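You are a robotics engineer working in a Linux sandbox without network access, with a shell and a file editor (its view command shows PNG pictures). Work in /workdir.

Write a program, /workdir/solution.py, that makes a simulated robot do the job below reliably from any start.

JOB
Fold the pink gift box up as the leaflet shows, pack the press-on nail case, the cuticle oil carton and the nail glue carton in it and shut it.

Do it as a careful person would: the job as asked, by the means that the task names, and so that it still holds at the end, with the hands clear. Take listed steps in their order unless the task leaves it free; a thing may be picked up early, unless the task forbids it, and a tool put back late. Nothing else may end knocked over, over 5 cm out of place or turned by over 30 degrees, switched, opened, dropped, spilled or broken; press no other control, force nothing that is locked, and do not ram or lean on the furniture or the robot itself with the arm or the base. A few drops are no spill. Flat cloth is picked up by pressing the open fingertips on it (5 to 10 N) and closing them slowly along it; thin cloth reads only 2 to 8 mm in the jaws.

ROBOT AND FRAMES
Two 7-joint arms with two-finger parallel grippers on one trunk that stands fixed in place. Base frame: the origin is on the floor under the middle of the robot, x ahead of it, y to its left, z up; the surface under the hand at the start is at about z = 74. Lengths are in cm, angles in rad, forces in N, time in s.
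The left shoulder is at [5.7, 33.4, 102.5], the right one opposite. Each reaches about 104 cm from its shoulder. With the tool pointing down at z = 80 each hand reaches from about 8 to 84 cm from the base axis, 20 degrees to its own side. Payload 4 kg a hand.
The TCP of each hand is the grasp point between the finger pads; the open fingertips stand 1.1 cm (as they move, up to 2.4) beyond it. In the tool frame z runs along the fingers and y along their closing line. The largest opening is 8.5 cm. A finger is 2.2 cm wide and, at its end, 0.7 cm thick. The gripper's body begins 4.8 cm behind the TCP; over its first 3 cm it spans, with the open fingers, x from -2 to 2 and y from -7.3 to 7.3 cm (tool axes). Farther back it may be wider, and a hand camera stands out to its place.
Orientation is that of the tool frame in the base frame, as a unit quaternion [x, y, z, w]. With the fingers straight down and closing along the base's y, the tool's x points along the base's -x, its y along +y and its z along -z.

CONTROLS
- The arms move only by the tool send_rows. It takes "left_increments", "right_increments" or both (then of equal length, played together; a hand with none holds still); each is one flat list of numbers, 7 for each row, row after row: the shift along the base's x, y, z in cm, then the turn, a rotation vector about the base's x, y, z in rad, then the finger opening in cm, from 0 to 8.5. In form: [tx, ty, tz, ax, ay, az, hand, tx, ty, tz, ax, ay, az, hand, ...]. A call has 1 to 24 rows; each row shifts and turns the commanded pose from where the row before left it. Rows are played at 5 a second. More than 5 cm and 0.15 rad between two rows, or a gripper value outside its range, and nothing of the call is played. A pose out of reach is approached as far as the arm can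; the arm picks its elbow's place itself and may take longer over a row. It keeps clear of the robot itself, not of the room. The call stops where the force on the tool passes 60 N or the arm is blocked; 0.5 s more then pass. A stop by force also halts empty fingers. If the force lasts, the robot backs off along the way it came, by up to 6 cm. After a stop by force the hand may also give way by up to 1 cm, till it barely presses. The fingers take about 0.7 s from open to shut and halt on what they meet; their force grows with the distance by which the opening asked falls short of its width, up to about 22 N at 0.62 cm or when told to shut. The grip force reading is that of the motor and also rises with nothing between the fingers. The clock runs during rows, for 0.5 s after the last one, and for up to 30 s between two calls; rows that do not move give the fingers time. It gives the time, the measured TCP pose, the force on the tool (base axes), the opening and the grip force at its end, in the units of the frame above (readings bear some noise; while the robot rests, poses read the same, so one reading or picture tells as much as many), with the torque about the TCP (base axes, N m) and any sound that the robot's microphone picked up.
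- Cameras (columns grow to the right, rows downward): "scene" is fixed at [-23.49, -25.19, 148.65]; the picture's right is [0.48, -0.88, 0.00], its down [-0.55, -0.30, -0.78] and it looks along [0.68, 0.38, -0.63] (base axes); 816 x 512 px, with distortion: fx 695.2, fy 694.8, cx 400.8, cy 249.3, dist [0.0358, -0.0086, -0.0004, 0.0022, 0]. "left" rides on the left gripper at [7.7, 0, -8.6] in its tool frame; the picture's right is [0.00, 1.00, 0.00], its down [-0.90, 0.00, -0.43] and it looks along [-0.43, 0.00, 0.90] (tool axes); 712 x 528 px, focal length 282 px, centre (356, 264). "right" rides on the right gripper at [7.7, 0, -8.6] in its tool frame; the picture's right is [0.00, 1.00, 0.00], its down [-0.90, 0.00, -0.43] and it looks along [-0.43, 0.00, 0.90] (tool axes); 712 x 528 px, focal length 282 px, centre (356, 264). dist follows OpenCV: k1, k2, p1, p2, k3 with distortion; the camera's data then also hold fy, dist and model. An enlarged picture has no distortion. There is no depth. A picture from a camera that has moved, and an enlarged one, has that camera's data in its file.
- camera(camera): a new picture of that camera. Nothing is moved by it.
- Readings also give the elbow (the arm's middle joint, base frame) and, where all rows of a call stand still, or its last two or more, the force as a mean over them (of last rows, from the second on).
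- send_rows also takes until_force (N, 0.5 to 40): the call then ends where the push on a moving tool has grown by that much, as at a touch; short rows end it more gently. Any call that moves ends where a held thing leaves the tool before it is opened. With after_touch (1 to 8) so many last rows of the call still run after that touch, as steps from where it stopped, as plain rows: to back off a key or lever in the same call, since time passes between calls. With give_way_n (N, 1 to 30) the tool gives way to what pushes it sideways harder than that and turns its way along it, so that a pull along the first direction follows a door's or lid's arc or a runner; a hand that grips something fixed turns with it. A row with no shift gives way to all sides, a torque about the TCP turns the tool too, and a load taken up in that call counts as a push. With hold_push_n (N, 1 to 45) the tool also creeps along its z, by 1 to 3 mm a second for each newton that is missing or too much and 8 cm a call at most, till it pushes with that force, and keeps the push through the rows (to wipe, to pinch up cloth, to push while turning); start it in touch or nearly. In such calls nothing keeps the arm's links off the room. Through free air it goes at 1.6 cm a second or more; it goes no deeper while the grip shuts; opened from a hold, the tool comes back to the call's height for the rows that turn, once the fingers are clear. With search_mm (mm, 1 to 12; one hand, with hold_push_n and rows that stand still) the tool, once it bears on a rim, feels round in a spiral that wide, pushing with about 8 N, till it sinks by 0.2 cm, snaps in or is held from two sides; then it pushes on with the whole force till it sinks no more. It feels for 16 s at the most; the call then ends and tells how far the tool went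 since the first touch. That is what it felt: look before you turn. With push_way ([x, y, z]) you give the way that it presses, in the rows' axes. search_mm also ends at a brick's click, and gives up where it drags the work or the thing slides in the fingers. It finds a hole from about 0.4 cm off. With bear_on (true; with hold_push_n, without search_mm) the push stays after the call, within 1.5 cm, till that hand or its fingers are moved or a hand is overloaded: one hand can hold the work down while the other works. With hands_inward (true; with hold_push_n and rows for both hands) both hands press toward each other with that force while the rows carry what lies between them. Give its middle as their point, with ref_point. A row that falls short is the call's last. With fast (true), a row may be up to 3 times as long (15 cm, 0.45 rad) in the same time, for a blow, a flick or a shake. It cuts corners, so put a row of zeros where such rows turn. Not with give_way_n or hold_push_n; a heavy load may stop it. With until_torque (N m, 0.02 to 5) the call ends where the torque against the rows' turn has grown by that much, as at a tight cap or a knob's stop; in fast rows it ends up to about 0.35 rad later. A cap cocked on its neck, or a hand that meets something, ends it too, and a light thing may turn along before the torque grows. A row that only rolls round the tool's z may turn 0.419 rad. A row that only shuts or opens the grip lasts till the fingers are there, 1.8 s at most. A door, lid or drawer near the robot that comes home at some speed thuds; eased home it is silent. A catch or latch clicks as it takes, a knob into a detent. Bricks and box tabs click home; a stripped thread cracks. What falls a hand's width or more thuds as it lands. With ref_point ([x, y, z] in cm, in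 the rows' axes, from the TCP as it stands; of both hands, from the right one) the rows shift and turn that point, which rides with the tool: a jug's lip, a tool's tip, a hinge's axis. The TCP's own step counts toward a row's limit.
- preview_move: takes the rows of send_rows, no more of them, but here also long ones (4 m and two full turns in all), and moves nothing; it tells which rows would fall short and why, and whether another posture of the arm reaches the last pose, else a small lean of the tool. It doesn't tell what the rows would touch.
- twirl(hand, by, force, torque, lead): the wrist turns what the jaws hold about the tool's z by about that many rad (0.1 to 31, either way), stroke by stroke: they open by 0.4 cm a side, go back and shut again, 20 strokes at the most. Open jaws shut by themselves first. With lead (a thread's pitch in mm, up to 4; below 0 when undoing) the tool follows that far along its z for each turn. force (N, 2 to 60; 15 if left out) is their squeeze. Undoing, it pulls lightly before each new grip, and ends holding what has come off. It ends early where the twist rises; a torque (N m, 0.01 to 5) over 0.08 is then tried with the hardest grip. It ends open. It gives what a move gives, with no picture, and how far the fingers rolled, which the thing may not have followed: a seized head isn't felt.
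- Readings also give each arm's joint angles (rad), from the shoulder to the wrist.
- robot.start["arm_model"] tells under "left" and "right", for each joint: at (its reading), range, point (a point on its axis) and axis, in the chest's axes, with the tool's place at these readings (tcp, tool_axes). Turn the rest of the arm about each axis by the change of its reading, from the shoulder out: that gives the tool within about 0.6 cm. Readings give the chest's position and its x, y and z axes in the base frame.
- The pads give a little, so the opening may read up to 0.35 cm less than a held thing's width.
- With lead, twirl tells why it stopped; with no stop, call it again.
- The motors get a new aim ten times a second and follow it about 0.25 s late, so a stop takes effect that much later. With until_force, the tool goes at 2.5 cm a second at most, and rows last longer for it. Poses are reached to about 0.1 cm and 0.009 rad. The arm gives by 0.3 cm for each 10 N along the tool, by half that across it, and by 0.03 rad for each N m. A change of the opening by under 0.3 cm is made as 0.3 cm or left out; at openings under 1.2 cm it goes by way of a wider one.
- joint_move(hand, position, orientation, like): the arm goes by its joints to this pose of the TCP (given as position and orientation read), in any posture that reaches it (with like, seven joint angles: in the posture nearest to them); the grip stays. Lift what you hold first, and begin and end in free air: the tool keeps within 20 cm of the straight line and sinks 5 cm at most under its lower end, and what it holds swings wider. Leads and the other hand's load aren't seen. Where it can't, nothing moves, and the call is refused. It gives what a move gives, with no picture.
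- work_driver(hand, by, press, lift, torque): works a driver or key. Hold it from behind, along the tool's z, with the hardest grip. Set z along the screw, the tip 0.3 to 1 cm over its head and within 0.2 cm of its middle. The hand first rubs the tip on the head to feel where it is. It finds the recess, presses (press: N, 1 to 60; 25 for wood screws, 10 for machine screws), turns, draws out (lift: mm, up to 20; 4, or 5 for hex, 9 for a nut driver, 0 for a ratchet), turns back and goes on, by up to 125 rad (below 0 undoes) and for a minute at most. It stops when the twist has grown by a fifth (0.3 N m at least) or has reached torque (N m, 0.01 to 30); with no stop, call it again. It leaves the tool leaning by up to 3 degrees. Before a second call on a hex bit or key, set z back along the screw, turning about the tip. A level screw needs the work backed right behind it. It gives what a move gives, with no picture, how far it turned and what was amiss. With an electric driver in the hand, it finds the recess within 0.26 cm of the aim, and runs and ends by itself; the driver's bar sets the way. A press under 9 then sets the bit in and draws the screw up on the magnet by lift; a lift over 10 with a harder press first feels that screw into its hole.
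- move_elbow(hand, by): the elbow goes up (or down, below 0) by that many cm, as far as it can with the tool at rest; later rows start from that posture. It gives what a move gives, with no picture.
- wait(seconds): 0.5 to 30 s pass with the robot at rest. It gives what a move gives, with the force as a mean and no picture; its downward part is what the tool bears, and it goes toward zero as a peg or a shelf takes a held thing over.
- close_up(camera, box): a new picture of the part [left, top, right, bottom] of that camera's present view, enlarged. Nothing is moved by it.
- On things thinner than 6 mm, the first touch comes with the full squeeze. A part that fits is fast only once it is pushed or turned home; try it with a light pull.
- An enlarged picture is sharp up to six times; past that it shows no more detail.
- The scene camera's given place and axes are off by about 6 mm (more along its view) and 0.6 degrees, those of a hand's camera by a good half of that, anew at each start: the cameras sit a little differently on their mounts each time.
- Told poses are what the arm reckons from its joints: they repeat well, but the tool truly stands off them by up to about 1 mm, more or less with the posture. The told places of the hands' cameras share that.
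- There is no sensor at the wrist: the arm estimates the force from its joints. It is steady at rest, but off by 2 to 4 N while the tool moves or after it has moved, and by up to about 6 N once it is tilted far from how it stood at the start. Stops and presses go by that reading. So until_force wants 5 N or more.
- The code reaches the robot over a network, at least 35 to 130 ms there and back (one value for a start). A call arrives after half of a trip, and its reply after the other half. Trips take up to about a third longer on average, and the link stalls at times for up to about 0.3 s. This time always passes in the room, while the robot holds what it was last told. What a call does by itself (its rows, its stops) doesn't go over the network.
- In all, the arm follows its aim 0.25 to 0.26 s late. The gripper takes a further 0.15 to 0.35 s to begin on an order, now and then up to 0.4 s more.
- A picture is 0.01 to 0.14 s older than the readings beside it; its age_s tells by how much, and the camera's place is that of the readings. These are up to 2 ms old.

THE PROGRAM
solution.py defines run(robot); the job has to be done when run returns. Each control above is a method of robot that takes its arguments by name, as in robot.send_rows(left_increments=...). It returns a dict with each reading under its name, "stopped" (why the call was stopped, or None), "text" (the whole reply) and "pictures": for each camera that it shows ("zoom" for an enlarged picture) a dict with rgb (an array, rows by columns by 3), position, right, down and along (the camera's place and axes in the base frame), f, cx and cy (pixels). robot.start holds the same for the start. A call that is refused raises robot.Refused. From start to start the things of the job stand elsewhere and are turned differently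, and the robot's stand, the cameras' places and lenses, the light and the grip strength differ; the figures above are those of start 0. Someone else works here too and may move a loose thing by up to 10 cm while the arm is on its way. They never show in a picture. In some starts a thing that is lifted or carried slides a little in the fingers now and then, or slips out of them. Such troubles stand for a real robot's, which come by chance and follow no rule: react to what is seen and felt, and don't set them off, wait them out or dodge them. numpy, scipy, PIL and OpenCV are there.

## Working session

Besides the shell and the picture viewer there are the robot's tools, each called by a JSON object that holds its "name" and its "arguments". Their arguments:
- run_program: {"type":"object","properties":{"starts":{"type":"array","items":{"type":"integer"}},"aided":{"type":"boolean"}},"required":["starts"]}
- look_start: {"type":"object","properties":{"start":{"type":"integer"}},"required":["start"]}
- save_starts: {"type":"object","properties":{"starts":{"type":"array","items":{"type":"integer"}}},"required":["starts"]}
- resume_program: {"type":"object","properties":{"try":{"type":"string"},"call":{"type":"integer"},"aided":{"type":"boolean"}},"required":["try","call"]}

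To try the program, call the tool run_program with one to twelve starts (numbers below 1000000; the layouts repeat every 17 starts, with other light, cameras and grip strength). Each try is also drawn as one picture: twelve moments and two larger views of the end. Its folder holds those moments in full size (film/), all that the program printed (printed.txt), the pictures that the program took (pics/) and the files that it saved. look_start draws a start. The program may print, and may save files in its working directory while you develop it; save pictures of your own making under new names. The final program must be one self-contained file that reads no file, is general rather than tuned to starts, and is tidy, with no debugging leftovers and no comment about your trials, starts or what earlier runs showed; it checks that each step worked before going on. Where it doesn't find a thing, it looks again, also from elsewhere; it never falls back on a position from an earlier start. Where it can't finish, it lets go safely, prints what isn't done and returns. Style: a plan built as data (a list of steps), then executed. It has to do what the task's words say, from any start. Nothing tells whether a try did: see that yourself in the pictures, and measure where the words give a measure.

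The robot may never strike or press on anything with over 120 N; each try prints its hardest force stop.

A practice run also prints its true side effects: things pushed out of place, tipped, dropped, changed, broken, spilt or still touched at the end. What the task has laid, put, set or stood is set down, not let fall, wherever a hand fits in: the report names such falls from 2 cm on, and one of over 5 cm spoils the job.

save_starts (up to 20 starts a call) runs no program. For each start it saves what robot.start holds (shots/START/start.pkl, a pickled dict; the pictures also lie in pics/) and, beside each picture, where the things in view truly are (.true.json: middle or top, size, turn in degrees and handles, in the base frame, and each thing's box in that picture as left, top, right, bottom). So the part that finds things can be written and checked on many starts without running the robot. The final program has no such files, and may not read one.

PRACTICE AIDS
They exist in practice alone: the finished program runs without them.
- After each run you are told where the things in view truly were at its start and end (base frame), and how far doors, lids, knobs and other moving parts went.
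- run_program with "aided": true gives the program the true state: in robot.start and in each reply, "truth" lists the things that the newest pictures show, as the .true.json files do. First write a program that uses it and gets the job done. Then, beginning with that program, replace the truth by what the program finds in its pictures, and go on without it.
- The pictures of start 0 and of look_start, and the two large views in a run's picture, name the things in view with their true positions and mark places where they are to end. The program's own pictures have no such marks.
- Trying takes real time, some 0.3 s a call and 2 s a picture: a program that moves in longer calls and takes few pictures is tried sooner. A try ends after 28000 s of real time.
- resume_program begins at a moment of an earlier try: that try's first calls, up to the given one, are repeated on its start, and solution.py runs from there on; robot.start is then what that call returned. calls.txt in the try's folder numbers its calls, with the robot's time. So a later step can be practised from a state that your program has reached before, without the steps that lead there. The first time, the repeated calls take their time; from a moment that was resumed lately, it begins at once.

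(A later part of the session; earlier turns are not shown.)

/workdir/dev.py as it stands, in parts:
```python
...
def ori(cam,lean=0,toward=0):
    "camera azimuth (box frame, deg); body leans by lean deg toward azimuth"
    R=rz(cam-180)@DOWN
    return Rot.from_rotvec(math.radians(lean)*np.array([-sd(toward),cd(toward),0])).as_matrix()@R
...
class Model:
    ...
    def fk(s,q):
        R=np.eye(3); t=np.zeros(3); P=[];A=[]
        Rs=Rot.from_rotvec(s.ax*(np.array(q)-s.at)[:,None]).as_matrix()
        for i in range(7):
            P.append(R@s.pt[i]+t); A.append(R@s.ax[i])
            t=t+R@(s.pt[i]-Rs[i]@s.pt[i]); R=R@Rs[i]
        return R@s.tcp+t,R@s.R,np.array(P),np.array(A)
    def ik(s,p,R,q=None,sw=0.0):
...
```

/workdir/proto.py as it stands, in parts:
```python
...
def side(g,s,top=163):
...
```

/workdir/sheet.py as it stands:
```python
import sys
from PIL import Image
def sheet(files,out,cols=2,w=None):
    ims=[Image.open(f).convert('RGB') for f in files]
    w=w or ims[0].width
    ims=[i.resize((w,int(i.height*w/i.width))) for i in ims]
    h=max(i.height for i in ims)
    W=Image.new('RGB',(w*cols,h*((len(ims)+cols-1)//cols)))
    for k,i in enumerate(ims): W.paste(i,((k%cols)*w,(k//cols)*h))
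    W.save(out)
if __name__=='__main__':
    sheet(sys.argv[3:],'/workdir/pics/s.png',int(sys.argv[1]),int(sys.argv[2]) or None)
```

{"name": "resume_program", "arguments": {"try": "042_start11", "call": 198, "aided": true}}

```text
start 11: the program ran to its end; ended at 413 s after 32 calls; force stops 0; side effects: none; picture: runs/046_start11/film.png
truly, at the start (base frame, cm): pink gift box middle [37.3, 3.8, 74.1], turned -98.0 degrees; press-on nail case middle [46.6, -30.1, 75.6], turned 156.0 degrees; pink gift box inside top [37.5, 3.8, 74.3], turned -98.0 degrees; cuticle oil carton middle [39.3, -26.8, 75.8], turned 66.0 degrees; nail glue carton middle [33.1, -24.0, 75.6], turned 66.0 degrees; pink gift box left lid wing middle [54.8, 10.7, 74.1], turned to 0.0 degrees (shut 90.0, open 0.0); pink gift box lid middle [53.3, 1.6, 74.1], turned to -0.0 degrees (shut 90.0, open 0.0); pink gift box left back ear middle [46.9, 12.9, 74.1], turned to 0.0 degrees (shut 90.0, open 0.0); pink gift box back wall middle [45.5, 2.7, 74.1], turned to -0.0 degrees (shut 90.0, open 0.0); pink gift box lid flap middle [60.5, 0.5, 74.1], turned to 0.0 degrees (shut 90.0, open 0.0); pink gift box right lid wing middle [52.2, -7.7, 74.1], turned to 0.0 degrees (shut 90.0, open 0.0); pink gift box left side middle [38.7, 14.0, 74.1], turned to 0.0 degrees (shut 90.0, open 0.0); pink gift box right back ear middle [44.0, -7.5, 74.1], turned to 0.0 degrees (shut 90.0, open 0.0); pink gift box right side middle [35.8, -6.4, 74.1], turned to 0.0 degrees (shut 90.0, open 0.0); pink gift box left front ear middle [30.3, 15.2, 74.1], turned to -0.0 degrees (shut 90.0, open 0.0); pink gift box front wall middle [29.0, 5.0, 74.1], turned to -0.0 degrees (shut 90.0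, open 0.0)
truly, at the end (base frame, cm): pink gift box middle [38.2, 3.9, 74.1], turned -96.0 degrees; press-on nail case middle [46.6, -30.1, 75.6], turned 156.0 degrees; pink gift box inside top [38.4, 3.8, 74.3], turned -96.0 degrees; cuticle oil carton middle [39.3, -26.8, 75.8], turned 66.0 degrees; nail glue carton middle [33.1, -24.0, 75.6], turned 66.0 degrees; pink gift box left lid wing middle [39.5, 11.5, 76.8], turned to 90.5 degrees (shut 90.0, open 0.0); pink gift box left side middle [39.1, 12.0, 76.3], turned to 89.5 degrees (shut 90.0, open 0.0); pink gift box right lid wing middle [37.9, -3.9, 76.8], turned to 89.1 degrees (shut 90.0, open 0.0); pink gift box right side middle [37.4, -4.3, 76.3], turned to 89.7 degrees (shut 90.0, open 0.0); pink gift box left back ear middle [44.7, 9.0, 76.3], turned to 89.3 degrees (shut 90.0, open 0.0); pink gift box left front ear middle [33.0, 9.9, 76.3], turned to 89.5 degrees (shut 90.0, open 0.0); pink gift box right back ear middle [43.5, -2.4, 76.3], turned to 89.3 degrees (shut 90.0, open 0.0); pink gift box right front ear middle [31.9, -1.0, 76.3], turned to 89.5 degrees (shut 90.0, open 0.0); pink gift box lid middle [39.0, 3.8, 78.4], turned to 93.3 degrees (shut 90.0, open 0.0); pink gift box wall top middle [32.4, 4.5, 78.4], turned to 91.9 degrees (shut 90.0, open 0.0); pink gift box lid flap middle [33.2, 4.4, 76.7], turned to 86.0 degrees (shut 90.0, open 0.0)
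truly, parts that move: pink gift box left lid wing turns from 90 (shut) to 0 (open) degrees: 0 at the start, 0 to 91.2 on the way, 90.5 at the end; pink gift box lid turns from 90 (shut) to 0 (open) degrees: -0 at the start, -0 to 93.4 on the way, 93.3 at the end; pink gift box left back ear turns from 90 (shut) to 0 (open) degrees: 0 at the start, 0 to 90.2 on the way, 89.3 at the end; pink gift box back wall turns from 90 (shut) to 0 (open) degrees: -0 at the start, -0 to 90.7 on the way, 87.1 at the end; pink gift box lid flap turns from 90 (shut) to 0 (open) degrees: 0 at the start, 0 to 101.6 on the way, 86 at the end; pink gift box right lid wing turns from 90 (shut) to 0 (open) degrees: 0 at the start, 0 to 89.7 on the way, 89.1 at the end; pink gift box left side turns from 90 (shut) to 0 (open) degrees: 0 at the start, 0 to 89.5 on the way, 89.5 at the end; pink gift box right back ear turns from 90 (shut) to 0 (open) degrees: 0 at the start, 0 to 90.2 on the way, 89.3 at the end
#2 bear r[0.99,-6.33,4.45] F[7.7,-1.8,23.8] | Lbe=85 | box 0.0,0.0,0.1,0 t0
#7 bear l[-0.78,5.80,4.72] F[-1.8,0.2,16.9] | Lbe=90 Rbe=90 bw=91 lid=61 Rw=90 | box -0.1,-0.0,0.1,0 t0
#8 flat gap 8.2 l[-0.78,5.80,4.72] F[-1.8,0.2,16.9] |  | box -0.1,-0.0,0.1,0 t0
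#11 flap gap 5.3 r[1.05,-6.01,4.92] F[1.3,-3.3,1.5] | bw=88 lid=74 flap=102 | box -0.1,-0.0,0.1,0 t0
#13 A up gap 2.8 l[-0.77,6.07,4.56] F[1.3,5.2,25.4] | bw=86 lid=87 flap=90 | box 0.0,0.0,0.1,0 t0
#15 B off gap 3.1 r[5.15,-5.55,7.52] F[-0.6,-0.6,-2.6] | lid=90 flap=89 | box 0.0,0.0,0.1,0 t0
#17 bear r[5.03,-5.48,4.57] F[5.1,-0.8,20.7] | lid=93 flap=86 | box 0.0,0.0,0.1,0 t0
#18 B down gap 0.8 r[5.03,-5.48,4.57] F[5.1,-0.8,20.7] |  | box 0.0,0.0,0.1,0 t0
#20 A off gap 4.1 l[-1.25,8.08,1.72] F[0.1,-0.1,-0.8] | fw=90 | box -0.1,-0.0,0.1,0 t0
#22 back gap 3.4 l[-1.47,7.11,1.89] F[-1.4,7.0,-0.6] | bw=90 lid=91 flap=90 | box -0.2,-0.2,0.2,1 t1
#25 A away gap 3.1 l[-1.21,8.56,8.45] F[0.5,0.5,0.2] | bw=87 lid=93 flap=86 | box -0.2,-0.2,0.1,1 t0
#27 up gap 3.3 r[5.12,-5.35,7.28] F[1.9,-0.2,0.3] | fw=89 | box -0.2,-0.2,0.1,1 t0
#30 20s gap 13.6 l[-13.27,-0.48,14.51] F[1.3,-1.3,-0.8] |  | box -0.2,-0.2,0.1,1 t0
```

```bash
cd /workdir; python - <<'E'
from dev import *
s=pickle.load(open('shots/11/start.pkl','rb'))
for h in ('left','right'):
    m=Model(s,h); print(h,m.lim.tolist()); print(m.pt,m.ax)
    for (x,y) in ((43,17),(35,8)):
      for az in ((180,135,105,90,45,0,-45,-90) if h=='left' else (180,90,45,0,-45,-75,-90,-105,-135)):
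        R=ori(az); p=np.array([x,y,77.])
        out=[]
        for sw in (0.4,0,-0.4,-0.8):
            q=m.ik(p,R,sw=sw); out.append('%5.2f/%5.2f'%(q[6],m.fk(q)[2][3][1]) if q is not None else '-')
        print(h,x,y,az,out)
for i in range(17):
    s=pickle.load(open(f'shots/{i}/start.pkl','rb')); print(i,np.array(s['left_position']),np.array(s['right_position']),np.array(s['chest position']),np.array(s['left_orientation']),[(c,round(P['f']),P['rgb'].shape[:2],'dist' in P) for c,P in s['pictures'].items() if c!='scene'])
E
```

```text
left [[-3.05433, 3.05433], [-2.19911, 2.19911], [-3.05433, 3.05433], [0.03491, 2.53073], [-3.05433, 3.05433], [-2.04204, 2.04204], [-3.05433, 3.05433]]
[[  6.01  33.01  89.63]
 [  6.13  33.53 102.47]
 [ 18.69  31.33 119.21]
 [ 30.76  28.   136.14]
 [ 45.91  14.57 131.17]
 [ 53.79   7.99 128.55]
 [ 53.76   7.99 111.81]] [[ 0.    0.   -1.  ]
 [ 0.22  0.98  0.  ]
 [ 0.59 -0.13  0.8 ]
 [ 0.56  0.78 -0.28]
 [ 0.74 -0.62 -0.25]
 [ 0.64  0.77 -0.  ]
 [-0.    0.   -1.  ]]
left 43 17 180 ['-3.08/16.57', ' 2.74/23.37', ' 2.26/30.17', ' 1.89/37.52']
left 43 17 135 ['-2.29/16.57', '-2.76/23.37', ' 3.04/30.17', ' 2.67/37.51']
left 43 17 105 ['-1.77/16.57', '-2.24/23.37', '-2.72/30.17', '-3.09/37.51']
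left 43 17 90 ['-1.51/16.57', '-1.98/23.37', '-2.45/30.17', '-2.82/37.51']
left 43 17 45 ['-0.72/16.57', '-1.19/23.37', '-1.67/30.16', '-2.04/37.51']
left 43 17 0 [' 0.06/16.57', '-0.41/23.37', '-0.88/30.16', '-1.25/37.51']
left 43 17 -45 [' 0.85/16.57', ' 0.38/23.37', '-0.10/30.17', '-0.47/37.51']
left 43 17 -90 [' 1.63/16.57', ' 1.17/23.37', ' 0.69/30.17', ' 0.32/37.51']
left 35 8 180 [' 2.93/11.65', ' 2.43/17.22', ' 1.92/22.71', ' 1.54/28.61']
left 35 8 135 ['-2.57/11.65', '-3.06/17.22', ' 2.71/22.71', ' 2.33/28.61']
left 35 8 105 ['-2.04/11.65', '-2.54/17.22', '-3.05/22.71', ' 2.85/28.61']
left 35 8 90 ['-1.78/11.65', '-2.28/17.22', '-2.79/22.71', ' 3.11/28.61']
left 35 8 45 ['-0.99/11.65', '-1.49/17.21', '-2.00/22.71', '-2.38/28.60']
left 35 8 0 ['-0.21/11.65', '-0.71/17.21', '-1.22/22.71', '-1.60/28.60']
left 35 8 -45 [' 0.58/11.65', ' 0.08/17.22', '-0.43/22.71', '-0.81/28.60']
left 35 8 -90 [' 1.36/11.65', ' 0.86/17.22', ' 0.35/22.71', '-0.03/28.61']
right [[-3.05433, 3.05433], [-2.19911, 2.19911], [-3.05433, 3.05433], [0.03491, 2.53073], [-3.05433, 3.05433], [-2.04204, 2.04204], [-3.05433, 3.05433]]
[[  6.03 -32.99  89.63]
 [  6.07 -33.53 102.47]
 [ 16.46 -33.36 120.77]
 [ 27.13 -32.05 138.87]
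 [ 43.38 -43.85 133.21]
 [ 51.47 -50.09 130.43]
 [ 51.5  -50.05 113.69]] [[ 0.    0.    1.  ]
 [-0.08  1.    0.  ]
 [-0.49 -0.04 -0.87]
 [ 0.51  0.8  -0.32]
 [-0.76  0.59  0.26]
 [ 0.61  0.79  0.  ]
 [-0.   -0.    1.  ]]
right 43 17 180 [' 2.45/-0.77', ' 2.21/-4.69', ' 1.97/-8.42', ' 1.76/-11.68']
right 43 17 90 [' 0.88/-0.77', ' 0.64/-4.69', ' 0.40/-8.42', ' 0.19/-11.68']
right 43 17 45 [' 0.09/-0.77', '-0.15/-4.69', '-0.39/-8.42', '-0.59/-11.68']
right 43 17 0 ['-0.69/-0.77', '-0.93/-4.69', '-1.17/-8.42', '-1.38/-11.68']
right 43 17 -45 ['-1.48/-0.77', '-1.72/-4.70', '-1.96/-8.42', '-2.16/-11.68']
right 43 17 -75 ['-2.00/-0.77', '-2.24/-4.70', '-2.48/-8.42', '-2.69/-11.68']
right 43 17 -90 ['-2.26/-0.77', '-2.50/-4.70', '-2.74/-8.42', '-2.95/-11.68']
right 43 17 -105 ['-2.52/-0.77', '-2.76/-4.70', '-3.00/-8.42', ' 3.07/-11.68']
right 43 17 -135 ['-3.05/-0.77', ' 3.00/-4.70', ' 2.75/-8.42', ' 2.55/-11.68']
right 35 8 180 [' 2.55/-4.46', ' 2.19/-8.88', ' 1.83/-13.12', ' 1.52/-17.22']
right 35 8 90 [' 0.97/-4.46', ' 0.62/-8.88', ' 0.26/-13.12', '-0.05/-17.22']
right 35 8 45 [' 0.19/-4.46', '-0.17/-8.88', '-0.53/-13.12', '-0.83/-17.23']
right 35 8 0 ['-0.60/-4.46', '-0.95/-8.88', '-1.31/-13.13', '-1.62/-17.23']
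right 35 8 -45 ['-1.38/-4.46', '-1.74/-8.88', '-2.10/-13.13', '-2.40/-17.23']
right 35 8 -75 ['-1.91/-4.46', '-2.26/-8.88', '-2.62/-13.13', '-2.93/-17.23']
right 35 8 -90 ['-2.17/-4.46', '-2.52/-8.88', '-2.88/-13.13', ' 3.09/-17.23']
right 35 8 -105 ['-2.43/-4.46', '-2.79/-8.88', ' 3.14/-13.13', ' 2.83/-17.23']
right 35 8 -135 ['-2.95/-4.46', ' 2.97/-8.88', ' 2.61/-13.13', ' 2.31/-17.23']
0 [ 46.73  27.81 101.23] [ 52.32 -14.55 100.11] [ -0.     0.   102.49] [-0.  1.  0.  0.] [('right', 282, (528, 712), False), ('left', 282, (528, 712), False)]
1 [ 41.9   18.89 108.25] [ 52.27 -14.91  97.42] [ -0.01   0.   102.49] [0. 1. 0. 0.] [('right', 282, (528, 712), False), ('left', 282, (528, 712), False)]
2 [54.92 30.26 98.29] [ 52.6  -13.69 100.22] [ -0.02  -0.   102.48] [0. 1. 0. 0.] [('right', 282, (528, 712), False), ('left', 282, (528, 712), False)]
3 [47.61 26.08 99.88] [ 51.38 -17.63 101.92] [  0.01  -0.   102.49] [ 0.  1. -0.  0.] [('right', 282, (528, 712), False), ('left', 282, (528, 712), False)]
4 [49.51 22.14 99.93] [ 49.57 -22.41 103.58] [  0.    -0.   102.46] [ 0.  1.  0. -0.] [('right', 282, (528, 712), False), ('left', 282, (528, 712), False)]
5 [51.04 18.69 99.71] [ 41.85 -19.09 107.92] [ -0.01   0.02 102.48] [0. 1. 0. 0.] [('right', 282, (528, 712), False), ('left', 282, (528, 712), False)]
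6 [54.73 26.73 98.93] [ 48.98 -23.69 102.03] [  0.    -0.   102.46] [ 0.  1. -0.  0.] [('right', 282, (528, 712), False), ('left', 282, (528, 712), False)]
7 [ 37.45   3.2  101.37] [ 45.26 -43.42 102.52] [ -0.01  -0.01 102.48] [0. 1. 0. 0.] [('right', 282, (528, 712), False), ('left', 282, (528, 712), False)]
8 [ 46.38  28.21 108.26] [ 53.14 -11.15 100.78] [  0.01   0.   102.48] [ 0.  1. -0.  0.] [('right', 282, (528, 712), False), ('left', 282, (528, 712), False)]
9 [ 43.91  13.55 105.89] [ 47.29 -26.81 104.05] [ -0.01  -0.01 102.46] [ 0.  1.  0. -0.] [('right', 282, (528, 712), False), ('left', 282, (528, 712), False)]
10 [ 51.71  16.72 102.46] [ 55.55 -32.1   99.18] [  0.    -0.02 102.47] [0. 1. 0. 0.] [('right', 282, (528, 712), False), ('left', 282, (528, 712), False)]
11 [53.74  7.98 97.63] [ 51.51 -50.03  99.49] [  0.02   0.01 102.47] [ 0.  1.  0. -0.] [('right', 282, (528, 712), False), ('left', 282, (528, 712), False)]
12 [ 52.21  15.06 103.5 ] [ 43.84 -32.   105.38] [  0.01  -0.   102.5 ] [-0.  1.  0.  0.] [('right', 282, (528, 712), False), ('left', 282, (528, 712), False)]
13 [49.74 21.88 99.14] [ 43.05 -16.21 107.99] [  0.01  -0.01 102.47] [0. 1. 0. 0.] [('right', 282, (528, 712), False), ('left', 282, (528, 712), False)]
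14 [ 51.46  17.43 104.01] [ 49.28 -22.82 102.32] [ -0.     0.01 102.47] [-0.  1.  0.  0.] [('right', 282, (528, 712), False), ('left', 282, (528, 712), False)]
15 [ 41.83  19.14 106.84] [ 52.51 -13.96 100.22] [ -0.01   0.01 102.48] [-0.  1.  0.  0.] [('right', 282, (528, 712), False), ('left', 282, (528, 712), False)]
16 [ 55.76  35.21 100.01] [ 44.38 -12.35 103.7 ] [ -0.02  -0.   102.48] [ 0.  1. -0.  0.] [('right', 282, (528, 712), False), ('left', 282, (528, 712), False)]
```

```bash
cd /workdir; python sheet.py 3 560 shots/6/pics/000_left.png shots/2/pics/000_left.png shots/1/pics/000_left.png shots/7/pics/000_right.png shots/6/pics/000_scene.png shots/7/pics/000_scene.png
```

```text
(no output)
```

View /workdir/pics/s.png

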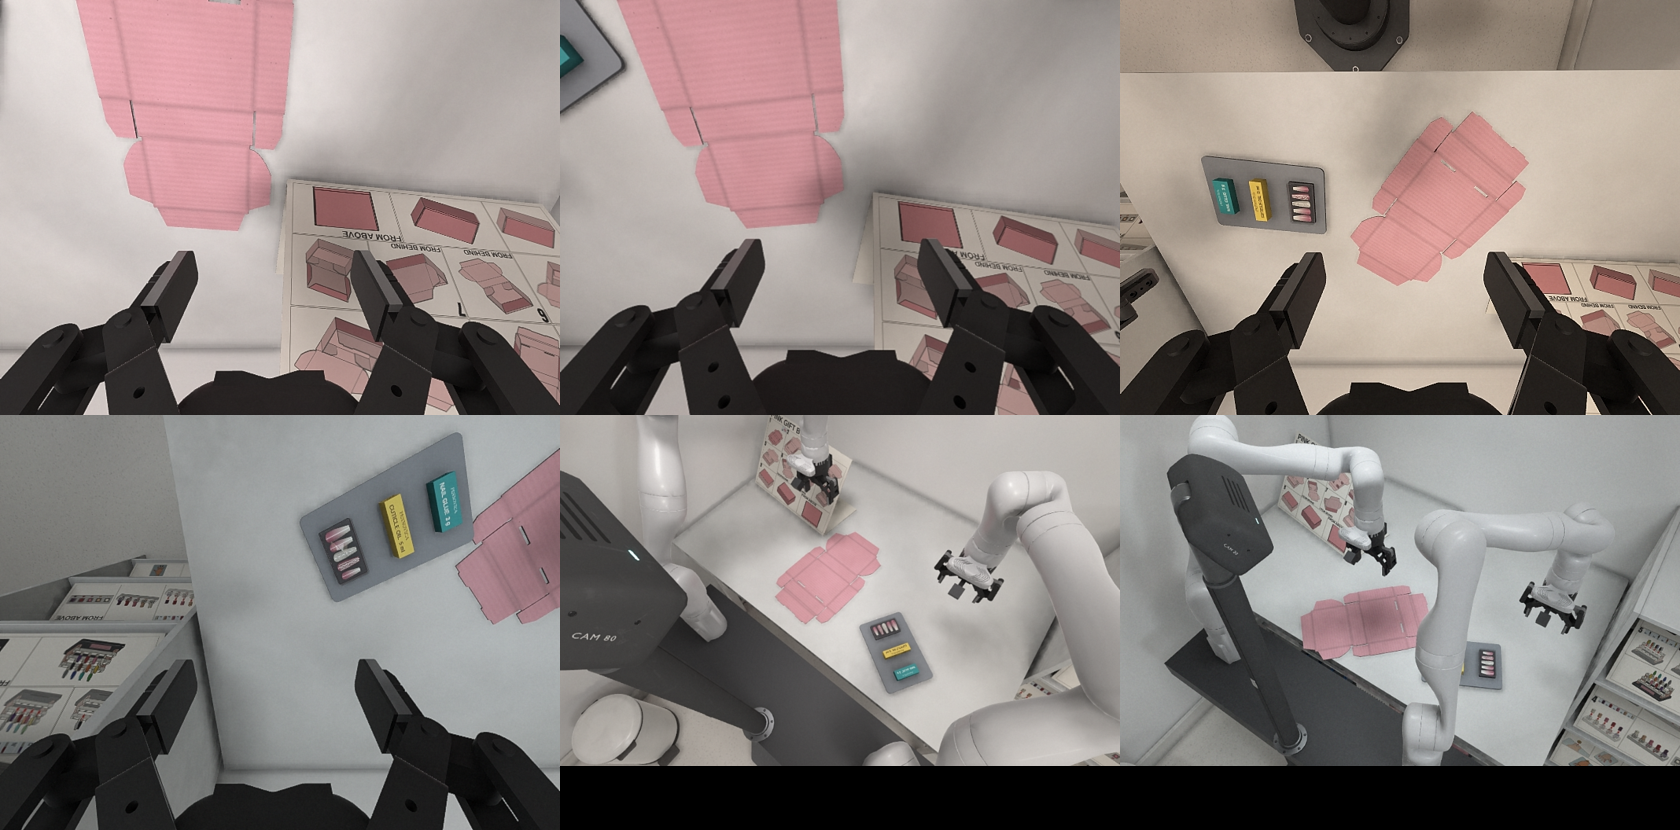

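```bash
cd /workdir; mkdir -p src data; cat > src/a_base.py <<'E'
"""Fold the pink mailer box as its leaflet shows, pack three things in it and shut it.

Lengths are in cm, angles in degrees and forces in N. The box frame lies on the table under the
middle of the box's floor, with x to the box's right and y toward its lid.
"""
import math
from collections import namedtuple

import cv2
import numpy as np
from scipy.spatial.transform import Rotation

LEFT, RIGHT = -1, 1
NAMES = {LEFT: "left", RIGHT: "right"}
TABLE = 74.0
CARD = 0.3
HALF_FINGER = 1.1


class Trouble(Exception):
    """A step did not go as it should."""


# ---------------------------------------------------------------- geometry

Pose = namedtuple("Pose", "point axes opening")


def sin(angle):
    return np.sin(np.radians(angle))


def cos(angle):
    return np.cos(np.radians(angle))


def wrap(angle, period=360):
    return (angle + period / 2) % period - period / 2


def heading(angle):
    return np.array([cos(angle), sin(angle), 0.0])


def about(axis, angle):
    """The rotation matrix of a turn about a unit vector."""
    x, y, z = axis
    cross = np.array([[0, -z, y], [z, 0, -x], [-y, x, 0]])
    return np.eye(3) + sin(angle) * cross + (1 - cos(angle)) * cross @ cross


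def spin(angle):
    return about((0, 0, 1), angle)


def facing(camera, lean=0, toward=0):
    """Axes of a tool that points down, its camera on one side, its wrist leaning to a side."""
    return about(heading(toward + 90), lean) @ spin(camera) @ np.diag([1.0, -1.0, -1.0])


def overhang(opening):
    """How far the fingertips stand beyond the TCP."""
    return math.sqrt(5.72 ** 2 - (opening / 2 - 0.6) ** 2) - 3.31


def bearing(hand, x, y):
    """The direction and the distance of a place from a hand's shoulder."""
    dx, dy = x - 5.7, y + 33.4 * hand
    return np.degrees(np.arctan2(dy, dx)), np.hypot(dx, dy)


class Frame(namedtuple("Frame", "x y yaw")):
    """A frame that lies on the table."""

    def to_base(self, points):
        return np.asarray(points, float) @ spin(self.yaw).T + (self.x, self.y, TABLE)

    def from_base(self, points):
        return (np.asarray(points, float) - (self.x, self.y, TABLE)) @ spin(self.yaw)

    def child(self, x, y, yaw=0):
        return Frame(*self.to_base((x, y, 0))[:2], self.yaw + yaw)

    def pose(self, tip, axes, opening=0.0, edge=0):
        """The pose with the fingertips at tip: their middle, or their edge on (1) or off (-1) the camera's side."""
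        axes = spin(self.yaw) @ axes
        return Pose(self.to_base(tip) - axes @ (edge * HALF_FINGER, 0, overhang(opening)), axes, opening)

    def tip(self, pose, edge=0):
        return self.from_base(pose.point + pose.axes @ (edge * HALF_FINGER, 0, overhang(pose.opening)))


BASE = Frame(0, 0, 0)


E
cat > src/b_arms.py <<'E'
# ---------------------------------------------------------------- the arms

class Arms:
    """Plays paths of poses on the robot and keeps track of what it was told."""

    def __init__(self, robot):
        self.robot = robot
        self.reading = robot.start
        self.aim = {hand: self.measured(hand, min(8.5, max(0.0, self.width(hand)))) for hand in NAMES}

    def read(self, hand, what):
        return np.array(self.reading[f"{NAMES[hand]}_{what}"], float)

    def width(self, hand):
        return float(self.read(hand, "grip_width"))

    def measured(self, hand, opening=None):
        axes = Rotation.from_quat(self.read(hand, "orientation")).as_matrix()
        return Pose(self.read(hand, "position"), axes, self.aim[hand].opening if opening is None else opening)

    def rows(self, paths, step, still):
        rows = {hand: [] for hand in paths}
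        for index in range(max(map(len, paths.values()))):
            legs = {}
            for hand, path in paths.items():
                start, end = self.aim[hand], path[min(index, len(path) - 1)]
                turn = Rotation.from_matrix(end.axes @ start.axes.T).as_rotvec()
                legs[hand] = np.r_[end.point - start.point, turn]
                self.aim[hand] = end
            count = math.ceil(max(max(np.linalg.norm(leg[:3]) / step, np.linalg.norm(leg[3:]) / 0.14, 0.5)
                                  for leg in legs.values()) - 1e-6)
            for hand, leg in legs.items():
                rows[hand] += [[*(leg / count), self.aim[hand].opening]] * count
        return {hand: np.array(rows[hand] + [[0] * 6 + [self.aim[hand].opening]] * still) for hand in paths}

    def play(self, paths, step=3.0, still=0, **options):
        """Moves the hands along their paths. Tells whether a touch that was asked for ended the move."""
        rows = self.rows(paths, step, still)
        for first in range(0, len(next(iter(rows.values()))), 24):
            part = {f"{NAMES[hand]}_increments": rows[hand][first:first + 24].ravel().tolist() for hand in rows}
            self.reading = self.robot.send_rows(**part, **options)
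            stop = self.reading["stopped"]
            if stop or "out of reach" in self.reading["text"]:
                self.aim.update({hand: self.measured(hand) for hand in rows})
                if stop and "until_force" in options and "left the tool" not in stop:
                    return True
                raise Trouble(stop or "a pose was out of reach")
        return False

    def move(self, hand, path, **options):
        return self.play({hand: path}, **options)

    def shift(self, hand, by=(0, 0, 0), opening=None, **options):
        aim = self.aim[hand]
        return self.move(hand, [Pose(aim.point + by, aim.axes, aim.opening if opening is None else opening)], **options)

    def rise(self, hand, height, **options):
        """Goes straight up till the fingertips are that high over the table."""
        self.shift(hand, (0, 0, max(0.0, height - BASE.tip(self.aim[hand])[2])), **options)

    def bear(self, hand, force):
        """Presses down, and keeps doing so till the hand is moved."""
        self.shift(hand, still=4, hold_push_n=force, bear_on=True, push_way=[0, 0, -1])
        self.aim[hand] = self.measured(hand)

    def wait(self, seconds):
        self.reading = self.robot.wait(seconds=seconds)

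    def station(self, hand, pose):
        """Goes through free air to a pose, in a posture that leaves the wrist room to roll."""
        way = bearing(hand, *(pose.point - 30 * pose.axes[:, 2])[:2])[0]
        roll = hand * math.radians(wrap(math.degrees(math.atan2(pose.axes[1, 0], pose.axes[0, 0])) - way))
        swing = np.interp(roll, (-2.5, -1.9), (0.0, -0.3))
        like = [hand * math.radians(way) - swing, 0.7, swing, 1.5, -0.6 * swing, 1.0, roll + 0.8 * swing]
        try:
            self.reading = self.robot.joint_move(
                hand=NAMES[hand], position=pose.point.tolist(), like=np.clip(like, -3, 3).tolist(),
                orientation=Rotation.from_matrix(pose.axes).as_quat().tolist())
        except self.robot.Refused:
            self.move(hand, [pose])
            return
        if self.reading["stopped"]:
            self.aim[hand] = self.measured(hand)
            raise Trouble(self.reading["stopped"])
        self.aim[hand] = pose._replace(opening=self.aim[hand].opening)
        if pose.opening != self.aim[hand].opening:
            self.move(hand, [pose], still=2)

    def picture(self, hand):
        self.reading = self.robot.camera(camera=NAMES[hand])
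        return self.reading["pictures"][NAMES[hand]]


E
grep -rh "out of reach\|fell short\|falls short" runs/*/printed.txt | cut -c1-330 | head -5
cat > solution.py <<'E'
import pickle,time
for f in ('a_base','b_arms'): exec(open(f'/workdir/src/{f}.py').read())
def run(robot):
    A=Arms(robot); out=[]; t0=time.time()
    b=[t for t in robot.start['truth'] if t['name']=='pink gift box'][0]; x,y=b['centre'][:2]
    def shot(h):
        A.picture(h); out.append((h,A.reading))
    A.play({h:[Pose(A.aim[h].point*[1,1,0]+[0,0,114],A.aim[h].axes,0.0)] for h in NAMES})
    for poses in ({LEFT:((40,20,40),180),RIGHT:((40,-14,40),180)},
                  {LEFT:((x+8,y+11,35),0),RIGHT:((x+4,y-15,35),0)},
                  {LEFT:((x+2,y+10,29),90),RIGHT:((x+2,y-10,29),-75)}):
        order=(LEFT,RIGHT) if poses[LEFT][0][1]>A.aim[LEFT].point[1] else (RIGHT,LEFT)
        for h in order:
            try: A.station(h,BASE.pose(poses[h][0],facing(poses[h][1])))
            except Trouble as e: print('trouble',e)
            print(h,np.round(A.read(h,'joint angles'),1).tolist(),A.reading['t'],end=' ')
        print()
        for h in NAMES: shot(h)
    pickle.dump(out,open('survey.pkl','wb')); print(time.time()-t0)
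E
```

```text
left hand out of reach, approached as far as the arm can: row 14 (row 14: joint 7 at its end (1 is at the shoulder); short by 1.7 cm and 0.122 rad)
[12.8  -0.    0.43] [12.17 -1.09  0.42] #49 x12.8 r[12.69,-0.12,0.39] F[2.2,-0.1,-0.5] |  | box 0.0,0.0,0.1,0 t0 right hand out of reach, approached as far as the arm can: row 1 (row 1: joint 7 at its end (1 is at the shoulder); short by 0.1 cm and 0.105 rad)
right hand out of reach, approached as far as the arm can: row 4 (row 4: the arm would meet the robot's body; short by 1.0 cm and 0.07 rad)
OFF left [ 6.57 -0.82  0.53] ['left hand out of reach, approached as far as the arm can: row 4 (row 4: joint 4 at its end (1 is at the shoulder); short by 0.4 cm and 0.052 rad)'] [0.447, 1.492, -0.15, 0.042, 0.08, 1.805, -0.342]
OFF left [ 0.74 -0.02 -6.05] ['left hand out of reach, approached as far as the arm can: row 3 (row 3: joint 4 at its end (1 is at the shoulder); short by 1.2 cm and 0.0 rad)'] [0.447, 1.477, -0.087, 0.04, 0.019, 1.815, -0.34]
```

{"name": "run_program", "arguments": {"starts": [0,1,7], "aided": true}}

```text
start 0: the program ran to its end; ended at 37 s after 13 calls; force stops 0; side effects: none; picture: runs/047_start0/film.png
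truly, at the start (base frame, cm): pink gift box middle [42.1, 19.0, 74.1], turned -144.0 degrees; press-on nail case middle [49.4, -16.4, 75.6], turned 175.0 degrees; pink gift box inside top [42.2, 18.9, 74.3], turned -144.0 degrees; cuticle oil carton middle [41.4, -15.7, 75.8], turned 85.0 degrees; nail glue carton middle [34.6, -15.2, 75.6], turned 85.0 degrees; pink gift box left front ear middle [45.4, 32.0, 74.1], turned to -0.0 degrees (shut 90.0, open 0.0); pink gift box left side middle [50.4, 25.1, 74.1], turned to 0.0 degrees (shut 90.0, open 0.0); order board middle [42.2, -15.8, 74.4], turned 85.0 degrees; pink gift box front wall middle [37.2, 25.8, 74.1], turned to -0.0 degrees (shut 90.0, open 0.0); pink gift box wall top middle [35.7, 27.8, 74.1], turned to -0.0 degrees (shut 90.0, open 0.0); pink gift box inner wall middle [34.3, 29.8, 74.1], turned to -0.0 degrees (shut 90.0, open 0.0); pink gift box left back ear middle [55.2, 18.4, 74.1], turned to 0.0 degrees (shut 90.0, open 0.0); pink gift box lid flap middle [55.8, 0.0, 74.1], turned to 0.0 degrees (shut 90.0, open 0.0); pink gift box right lid wing middle [44.2, 0.3, 74.1], turned to 0.0 degrees (shut 90.0, open 0.0); pink gift box back wall middle [47.0, 12.3, 74.1], turned to -0.0 degrees (shut 90.0, open 0.0); pink gift box lid middle [51.5, 6.0, 74.1], turned to -0.0 degrees (shut 90.0, open 0.0)
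truly, at the end (base frame, cm): pink gift box middle [42.1, 19.0, 74.1], turned -144.0 degrees; press-on nail case middle [49.4, -16.4, 75.6], turned 175.0 degrees; pink gift box inside top [42.2, 18.9, 74.3], turned -144.0 degrees; cuticle oil carton middle [41.4, -15.7, 75.8], turned 85.0 degrees; nail glue carton middle [34.6, -15.2, 75.6], turned 85.0 degrees; pink gift box left front ear middle [45.4, 32.0, 74.1], turned to -0.0 degrees (shut 90.0, open 0.0); pink gift box back wall middle [47.0, 12.3, 74.1], turned to -0.0 degrees (shut 90.0, open 0.0); pink gift box right back ear middle [38.6, 6.3, 74.1], turned to 0.0 degrees (shut 90.0, open 0.0); pink gift box left side middle [50.4, 25.1, 74.1], turned to 0.0 degrees (shut 90.0, open 0.0); pink gift box front wall middle [37.2, 25.8, 74.1], turned to -0.0 degrees (shut 90.0, open 0.0); pink gift box lid middle [51.5, 6.0, 74.1], turned to -0.0 degrees (shut 90.0, open 0.0); pink gift box wall top middle [35.7, 27.8, 74.1], turned to -0.0 degrees (shut 90.0, open 0.0); pink gift box right lid wing middle [44.2, 0.3, 74.1], turned to 0.0 degrees (shut 90.0, open 0.0); pink gift box inner wall middle [34.3, 29.8, 74.1], turned to -0.0 degrees (shut 90.0, open 0.0); pink gift box right side middle [33.7, 13.0, 74.1], turned to 0.0 degrees (shut 90.0, open 0.0); pink gift box left back ear middle [55.2, 18.4, 74.1], turned to 0.0 degrees (shut 90.0, open 0.0)
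truly, parts that move: pink gift box left front ear turns from 90 (shut) to 0 (open) degrees: -0 at the start, -0 to -0 on the way, -0 at the end; pink gift box left side turns from 90 (shut) to 0 (open) degrees: 0 at the start, 0 to 0 on the way, 0 at the end; pink gift box front wall turns from 90 (shut) to 0 (open) degrees: -0 at the start, -0 to -0 on the way, -0 at the end; pink gift box wall top turns from 90 (shut) to 0 (open) degrees: -0 at the start, -0 to -0 on the way, -0 at the end; pink gift box inner wall turns from 90 (shut) to 0 (open) degrees: -0 at the start, -0 to -0 on the way, -0 at the end; pink gift box left back ear turns from 90 (shut) to 0 (open) degrees: 0 at the start, 0 to 0 on the way, 0 at the end; pink gift box lid flap turns from 90 (shut) to 0 (open) degrees: 0 at the start, 0 to 0 on the way, 0 at the end; pink gift box right lid wing turns from 90 (shut) to 0 (open) degrees: 0 at the start, 0 to 0 on the way, 0 at the end
1 [0.3, 0.2, -0.3, 1.3, 0.1, 1.7, 2.6] 3.3 -1 [0.1, 0.1, -0.4, 1.3, 0.1, 1.7, 2.7] 6.5 
-1 [0.1, 0.3, 0.1, 1.3, -0.0, 1.6, -0.0] 15.6 1 [0.7, 0.6, -0.1, 0.8, 0.0, 1.7, -0.8] 26.0 
1 [0.9, 0.6, 0.1, 0.9, -0.0, 1.6, -2.1] 30.9 -1 [-0.1, 0.2, -0.2, 1.6, 0.0, 1.3, -1.7] 36.5 
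14.713545799255371

start 1: the program ran to its end; ended at 24 s after 15 calls; force stops 0; side effects: none; picture: runs/047_start1/film.png
truly, at the start (base frame, cm): pink gift box middle [52.4, 28.2, 74.1], turned -127.0 degrees; press-on nail case middle [52.6, -1.2, 75.6], turned -96.0 degrees; pink gift box inside top [52.5, 28.1, 74.3], turned -127.0 degrees; cuticle oil carton middle [51.7, -9.2, 75.8], turned 174.0 degrees; nail glue carton middle [50.9, -15.9, 75.6], turned 174.0 degrees; order board middle [51.8, -8.4, 74.4], turned 174.0 degrees; pink gift box right side middle [46.2, 19.9, 74.1], turned to 0.0 degrees (shut 90.0, open 0.0); pink gift box right front ear middle [39.4, 25.1, 74.1], turned to -0.0 degrees (shut 90.0, open 0.0); pink gift box right lid wing middle [59.9, 10.9, 74.1], turned to 0.0 degrees (shut 90.0, open 0.0); pink gift box right back ear middle [52.8, 15.0, 74.1], turned to 0.0 degrees (shut 90.0, open 0.0); pink gift box front wall middle [45.7, 33.2, 74.1], turned to -0.0 degrees (shut 90.0, open 0.0); pink gift box wall top middle [43.7, 34.7, 74.1], turned to -0.0 degrees (shut 90.0, open 0.0); pink gift box inner wall middle [41.8, 36.2, 74.1], turned to -0.0 degrees (shut 90.0, open 0.0); pink gift box back wall middle [59.0, 23.2, 74.1], turned to -0.0 degrees (shut 90.0, open 0.0); pink gift box lid middle [65.3, 18.5, 74.1], turned to -0.0 degrees (shut 90.0, open 0.0); pink gift box lid flap middle [71.1, 14.1, 74.1], turned to 0.0 degrees (shut 90.0, open 0.0)
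truly, at the end (base frame, cm): pink gift box middle [52.4, 28.2, 74.1], turned -127.0 degrees; press-on nail case middle [52.6, -1.2, 75.6], turned -96.0 degrees; pink gift box inside top [52.5, 28.1, 74.3], turned -127.0 degrees; cuticle oil carton middle [51.7, -9.2, 75.8], turned 174.0 degrees; nail glue carton middle [50.9, -15.9, 75.6], turned 174.0 degrees; pink gift box left front ear middle [51.7, 41.6, 74.1], turned to -0.0 degrees (shut 90.0, open 0.0); pink gift box left side middle [58.6, 36.4, 74.1], turned to 0.0 degrees (shut 90.0, open 0.0); pink gift box front wall middle [45.7, 33.2, 74.1], turned to -0.0 degrees (shut 90.0, open 0.0); pink gift box wall top middle [43.7, 34.7, 74.1], turned to -0.0 degrees (shut 90.0, open 0.0); pink gift box left back ear middle [65.2, 31.4, 74.1], turned to 0.0 degrees (shut 90.0, open 0.0); pink gift box inner wall middle [41.8, 36.2, 74.1], turned to -0.0 degrees (shut 90.0, open 0.0); pink gift box back wall middle [59.0, 23.2, 74.1], turned to -0.0 degrees (shut 90.0, open 0.0); pink gift box right front ear middle [39.4, 25.1, 74.1], turned to -0.0 degrees (shut 90.0, open 0.0); pink gift box right side middle [46.2, 19.9, 74.1], turned to 0.0 degrees (shut 90.0, open 0.0); pink gift box left lid wing middle [71.1, 25.7, 74.1], turned to 0.0 degrees (shut 90.0, open 0.0); pink gift box right back ear middle [52.8, 15.0, 74.1], turned to 0.0 degrees (shut 90.0, open 0.0)
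truly, parts that move: pink gift box right side turns from 90 (shut) to 0 (open) degrees: 0 at the start, 0 to 0 on the way, 0 at the end; pink gift box right front ear turns from 90 (shut) to 0 (open) degrees: -0 at the start, -0 to -0 on the way, -0 at the end; pink gift box right lid wing turns from 90 (shut) to 0 (open) degrees: 0 at the start, 0 to 0 on the way, 0 at the end; pink gift box right back ear turns from 90 (shut) to 0 (open) degrees: 0 at the start, 0 to 0 on the way, 0 at the end; pink gift box front wall turns from 90 (shut) to 0 (open) degrees: -0 at the start, -0 to -0 on the way, -0 at the end; pink gift box wall top turns from 90 (shut) to 0 (open) degrees: -0 at the start, -0 to -0 on the way, -0 at the end; pink gift box inner wall turns from 90 (shut) to 0 (open) degrees: -0 at the start, -0 to -0 on the way, -0 at the end; pink gift box back wall turns from 90 (shut) to 0 (open) degrees: -0 at the start, -0 to -0 on the way, -0 at the end
-1 [0.0, 0.1, -0.4, 1.3, 0.1, 1.7, 2.7] 2.8 1 [0.3, 0.2, -0.3, 1.3, 0.1, 1.7, 2.6] 4.6 
-1 [-0.1, 0.6, -0.0, 0.8, -0.0, 1.7, 0.1] 13.0 trouble a pose was out of reach
1 [0.7, 0.9, 0.1, 0.2, -0.1, 2.1, 0.1] 17.5 
trouble a pose was out of reach
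1 [0.7, 0.9, 0.1, 0.1, -0.1, 2.1, -0.2] 18.6 -1 [-0.0, 0.4, 0.1, 1.3, -0.1, 1.4, -1.4] 23.8 
12.109686136245728

start 7: the program ran to its end; ended at 50 s after 13 calls; force stops 0; side effects: none; picture: runs/047_start7/film.png
truly, at the start (base frame, cm): pink gift box middle [39.7, 1.9, 74.2], turned 45.0 degrees; press-on nail case middle [42.9, -33.1, 75.7], turned 117.0 degrees; pink gift box inside top [39.6, 2.1, 74.3], turned 45.0 degrees; cuticle oil carton middle [39.3, -26.0, 75.8], turned 27.0 degrees; nail glue carton middle [36.2, -20.0, 75.7], turned 27.0 degrees; pink gift box back wall middle [33.8, 7.8, 74.2], turned to -0.0 degrees (shut 90.0, open 0.0); pink gift box left side middle [32.4, -5.4, 74.2], turned to -0.2 degrees (shut 90.0, open 0.0); pink gift box front wall middle [45.6, -3.9, 74.2], turned to -0.0 degrees (shut 90.0, open 0.0); pink gift box left back ear middle [26.6, 0.5, 74.2], turned to 0.0 degrees (shut 90.0, open 0.0); pink gift box right side middle [47.0, 9.3, 74.2], turned to 0.0 degrees (shut 90.0, open 0.0); pink gift box right back ear middle [41.1, 15.1, 74.2], turned to 0.0 degrees (shut 90.0, open 0.0); pink gift box wall top middle [47.4, -5.7, 74.2], turned to -0.0 degrees (shut 90.0, open 0.0); pink gift box lid middle [28.3, 13.3, 74.2], turned to 0.0 degrees (shut 90.0, open 0.0); pink gift box left front ear middle [38.5, -11.4, 74.2], turned to -0.2 degrees (shut 90.0, open 0.0); pink gift box right front ear middle [53.0, 3.2, 74.2], turned to -0.0 degrees (shut 90.0, open 0.0); pink gift box inner wall middle [49.1, -7.4, 74.2], turned to -0.0 degrees (shut 90.0, open 0.0)
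truly, at the end (base frame, cm): pink gift box middle [39.7, 1.9, 74.2], turned 45.0 degrees; press-on nail case middle [42.9, -33.1, 75.7], turned 117.0 degrees; pink gift box inside top [39.6, 2.1, 74.3], turned 45.0 degrees; cuticle oil carton middle [39.3, -26.0, 75.8], turned 27.0 degrees; nail glue carton middle [36.2, -20.0, 75.7], turned 27.0 degrees; pink gift box right back ear middle [41.1, 15.1, 74.2], turned to 0.0 degrees (shut 90.0, open 0.0); pink gift box left front ear middle [38.5, -11.4, 74.2], turned to -0.2 degrees (shut 90.0, open 0.0); pink gift box front wall middle [45.6, -3.9, 74.2], turned to -0.0 degrees (shut 90.0, open 0.0); pink gift box right side middle [47.0, 9.3, 74.2], turned to 0.0 degrees (shut 90.0, open 0.0); pink gift box wall top middle [47.4, -5.7, 74.2], turned to -0.0 degrees (shut 90.0, open 0.0); pink gift box inner wall middle [49.1, -7.4, 74.2], turned to -0.0 degrees (shut 90.0, open 0.0); pink gift box back wall middle [33.8, 7.8, 74.2], turned to -0.0 degrees (shut 90.0, open 0.0); pink gift box left side middle [32.4, -5.4, 74.2], turned to -0.2 degrees (shut 90.0, open 0.0); pink gift box right lid wing middle [34.6, 20.1, 74.2], turned to 0.0 degrees (shut 90.0, open 0.0); pink gift box lid middle [28.3, 13.3, 74.2], turned to 0.0 degrees (shut 90.0, open 0.0); pink gift box right front ear middle [53.0, 3.2, 74.2], turned to -0.0 degrees (shut 90.0, open 0.0)
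truly, parts that move: pink gift box back wall turns from 90 (shut) to 0 (open) degrees: -0 at the start, -0 to -0 on the way, -0 at the end; pink gift box left side turns from 90 (shut) to 0 (open) degrees: -0.2 at the start, -0.2 to -0.2 on the way, -0.2 at the end; pink gift box front wall turns from 90 (shut) to 0 (open) degrees: -0 at the start, -0 to -0 on the way, -0 at the end; pink gift box left back ear turns from 90 (shut) to 0 (open) degrees: 0 at the start, 0 to 0 on the way, 0 at the end; pink gift box right side turns from 90 (shut) to 0 (open) degrees: 0 at the start, 0 to 0 on the way, 0 at the end; pink gift box right back ear turns from 90 (shut) to 0 (open) degrees: 0 at the start, 0 to 0 on the way, 0 at the end; pink gift box wall top turns from 90 (shut) to 0 (open) degrees: -0 at the start, -0 to -0 on the way, -0 at the end; pink gift box lid turns from 90 (shut) to 0 (open) degrees: 0 at the start, 0 to 0 on the way, 0 at the end
-1 [0.1, 0.1, -0.3, 1.3, 0.0, 1.7, 2.7] 3.9 1 [0.3, 0.2, -0.2, 1.3, 0.0, 1.7, 2.6] 19.6 
1 [0.5, 0.3, -0.0, 1.3, -0.0, 1.6, -0.5] 29.5 -1 [0.4, 0.4, -0.0, 1.2, 0.0, 1.6, -0.4] 39.4 
1 [0.6, 0.3, 0.0, 1.5, -0.0, 1.4, -1.9] 44.5 -1 [0.4, 0.3, -0.2, 1.5, 0.1, 1.3, -2.2] 50.2 
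19.45681643486023
```

```bash
cd /workdir; ls runs | tail -3; ls runs/047*
```

```text
047_start0
047_start1
047_start7
runs/047_start0:
calls.txt
film
film.png
pics
printed.txt
solution.py
survey.pkl

runs/047_start1:
calls.txt
film
film.png
pics
printed.txt
solution.py
survey.pkl

runs/047_start7:
calls.txt
film
film.png
pics
printed.txt
solution.py
survey.pkl
```

```bash
cd /workdir; ls runs/047_start0/pics | tr '\n' ' '; python sheet.py 3 560 $(ls runs/047_start0/pics/*left.png | tail -3) $(ls runs/047_start0/pics/*right.png| tail -3) $(ls runs/047_start7/pics/*left.png | tail -3)
```

```text
000_left.json 000_left.png 000_right.json 000_right.png 000_scene.json 000_scene.png 005_left.json 005_left.png 006_right.json 006_right.png 011_left.json 011_left.png 012_right.json 012_right.png 016_left.json 016_left.png 017_right.json 017_right.png 
```

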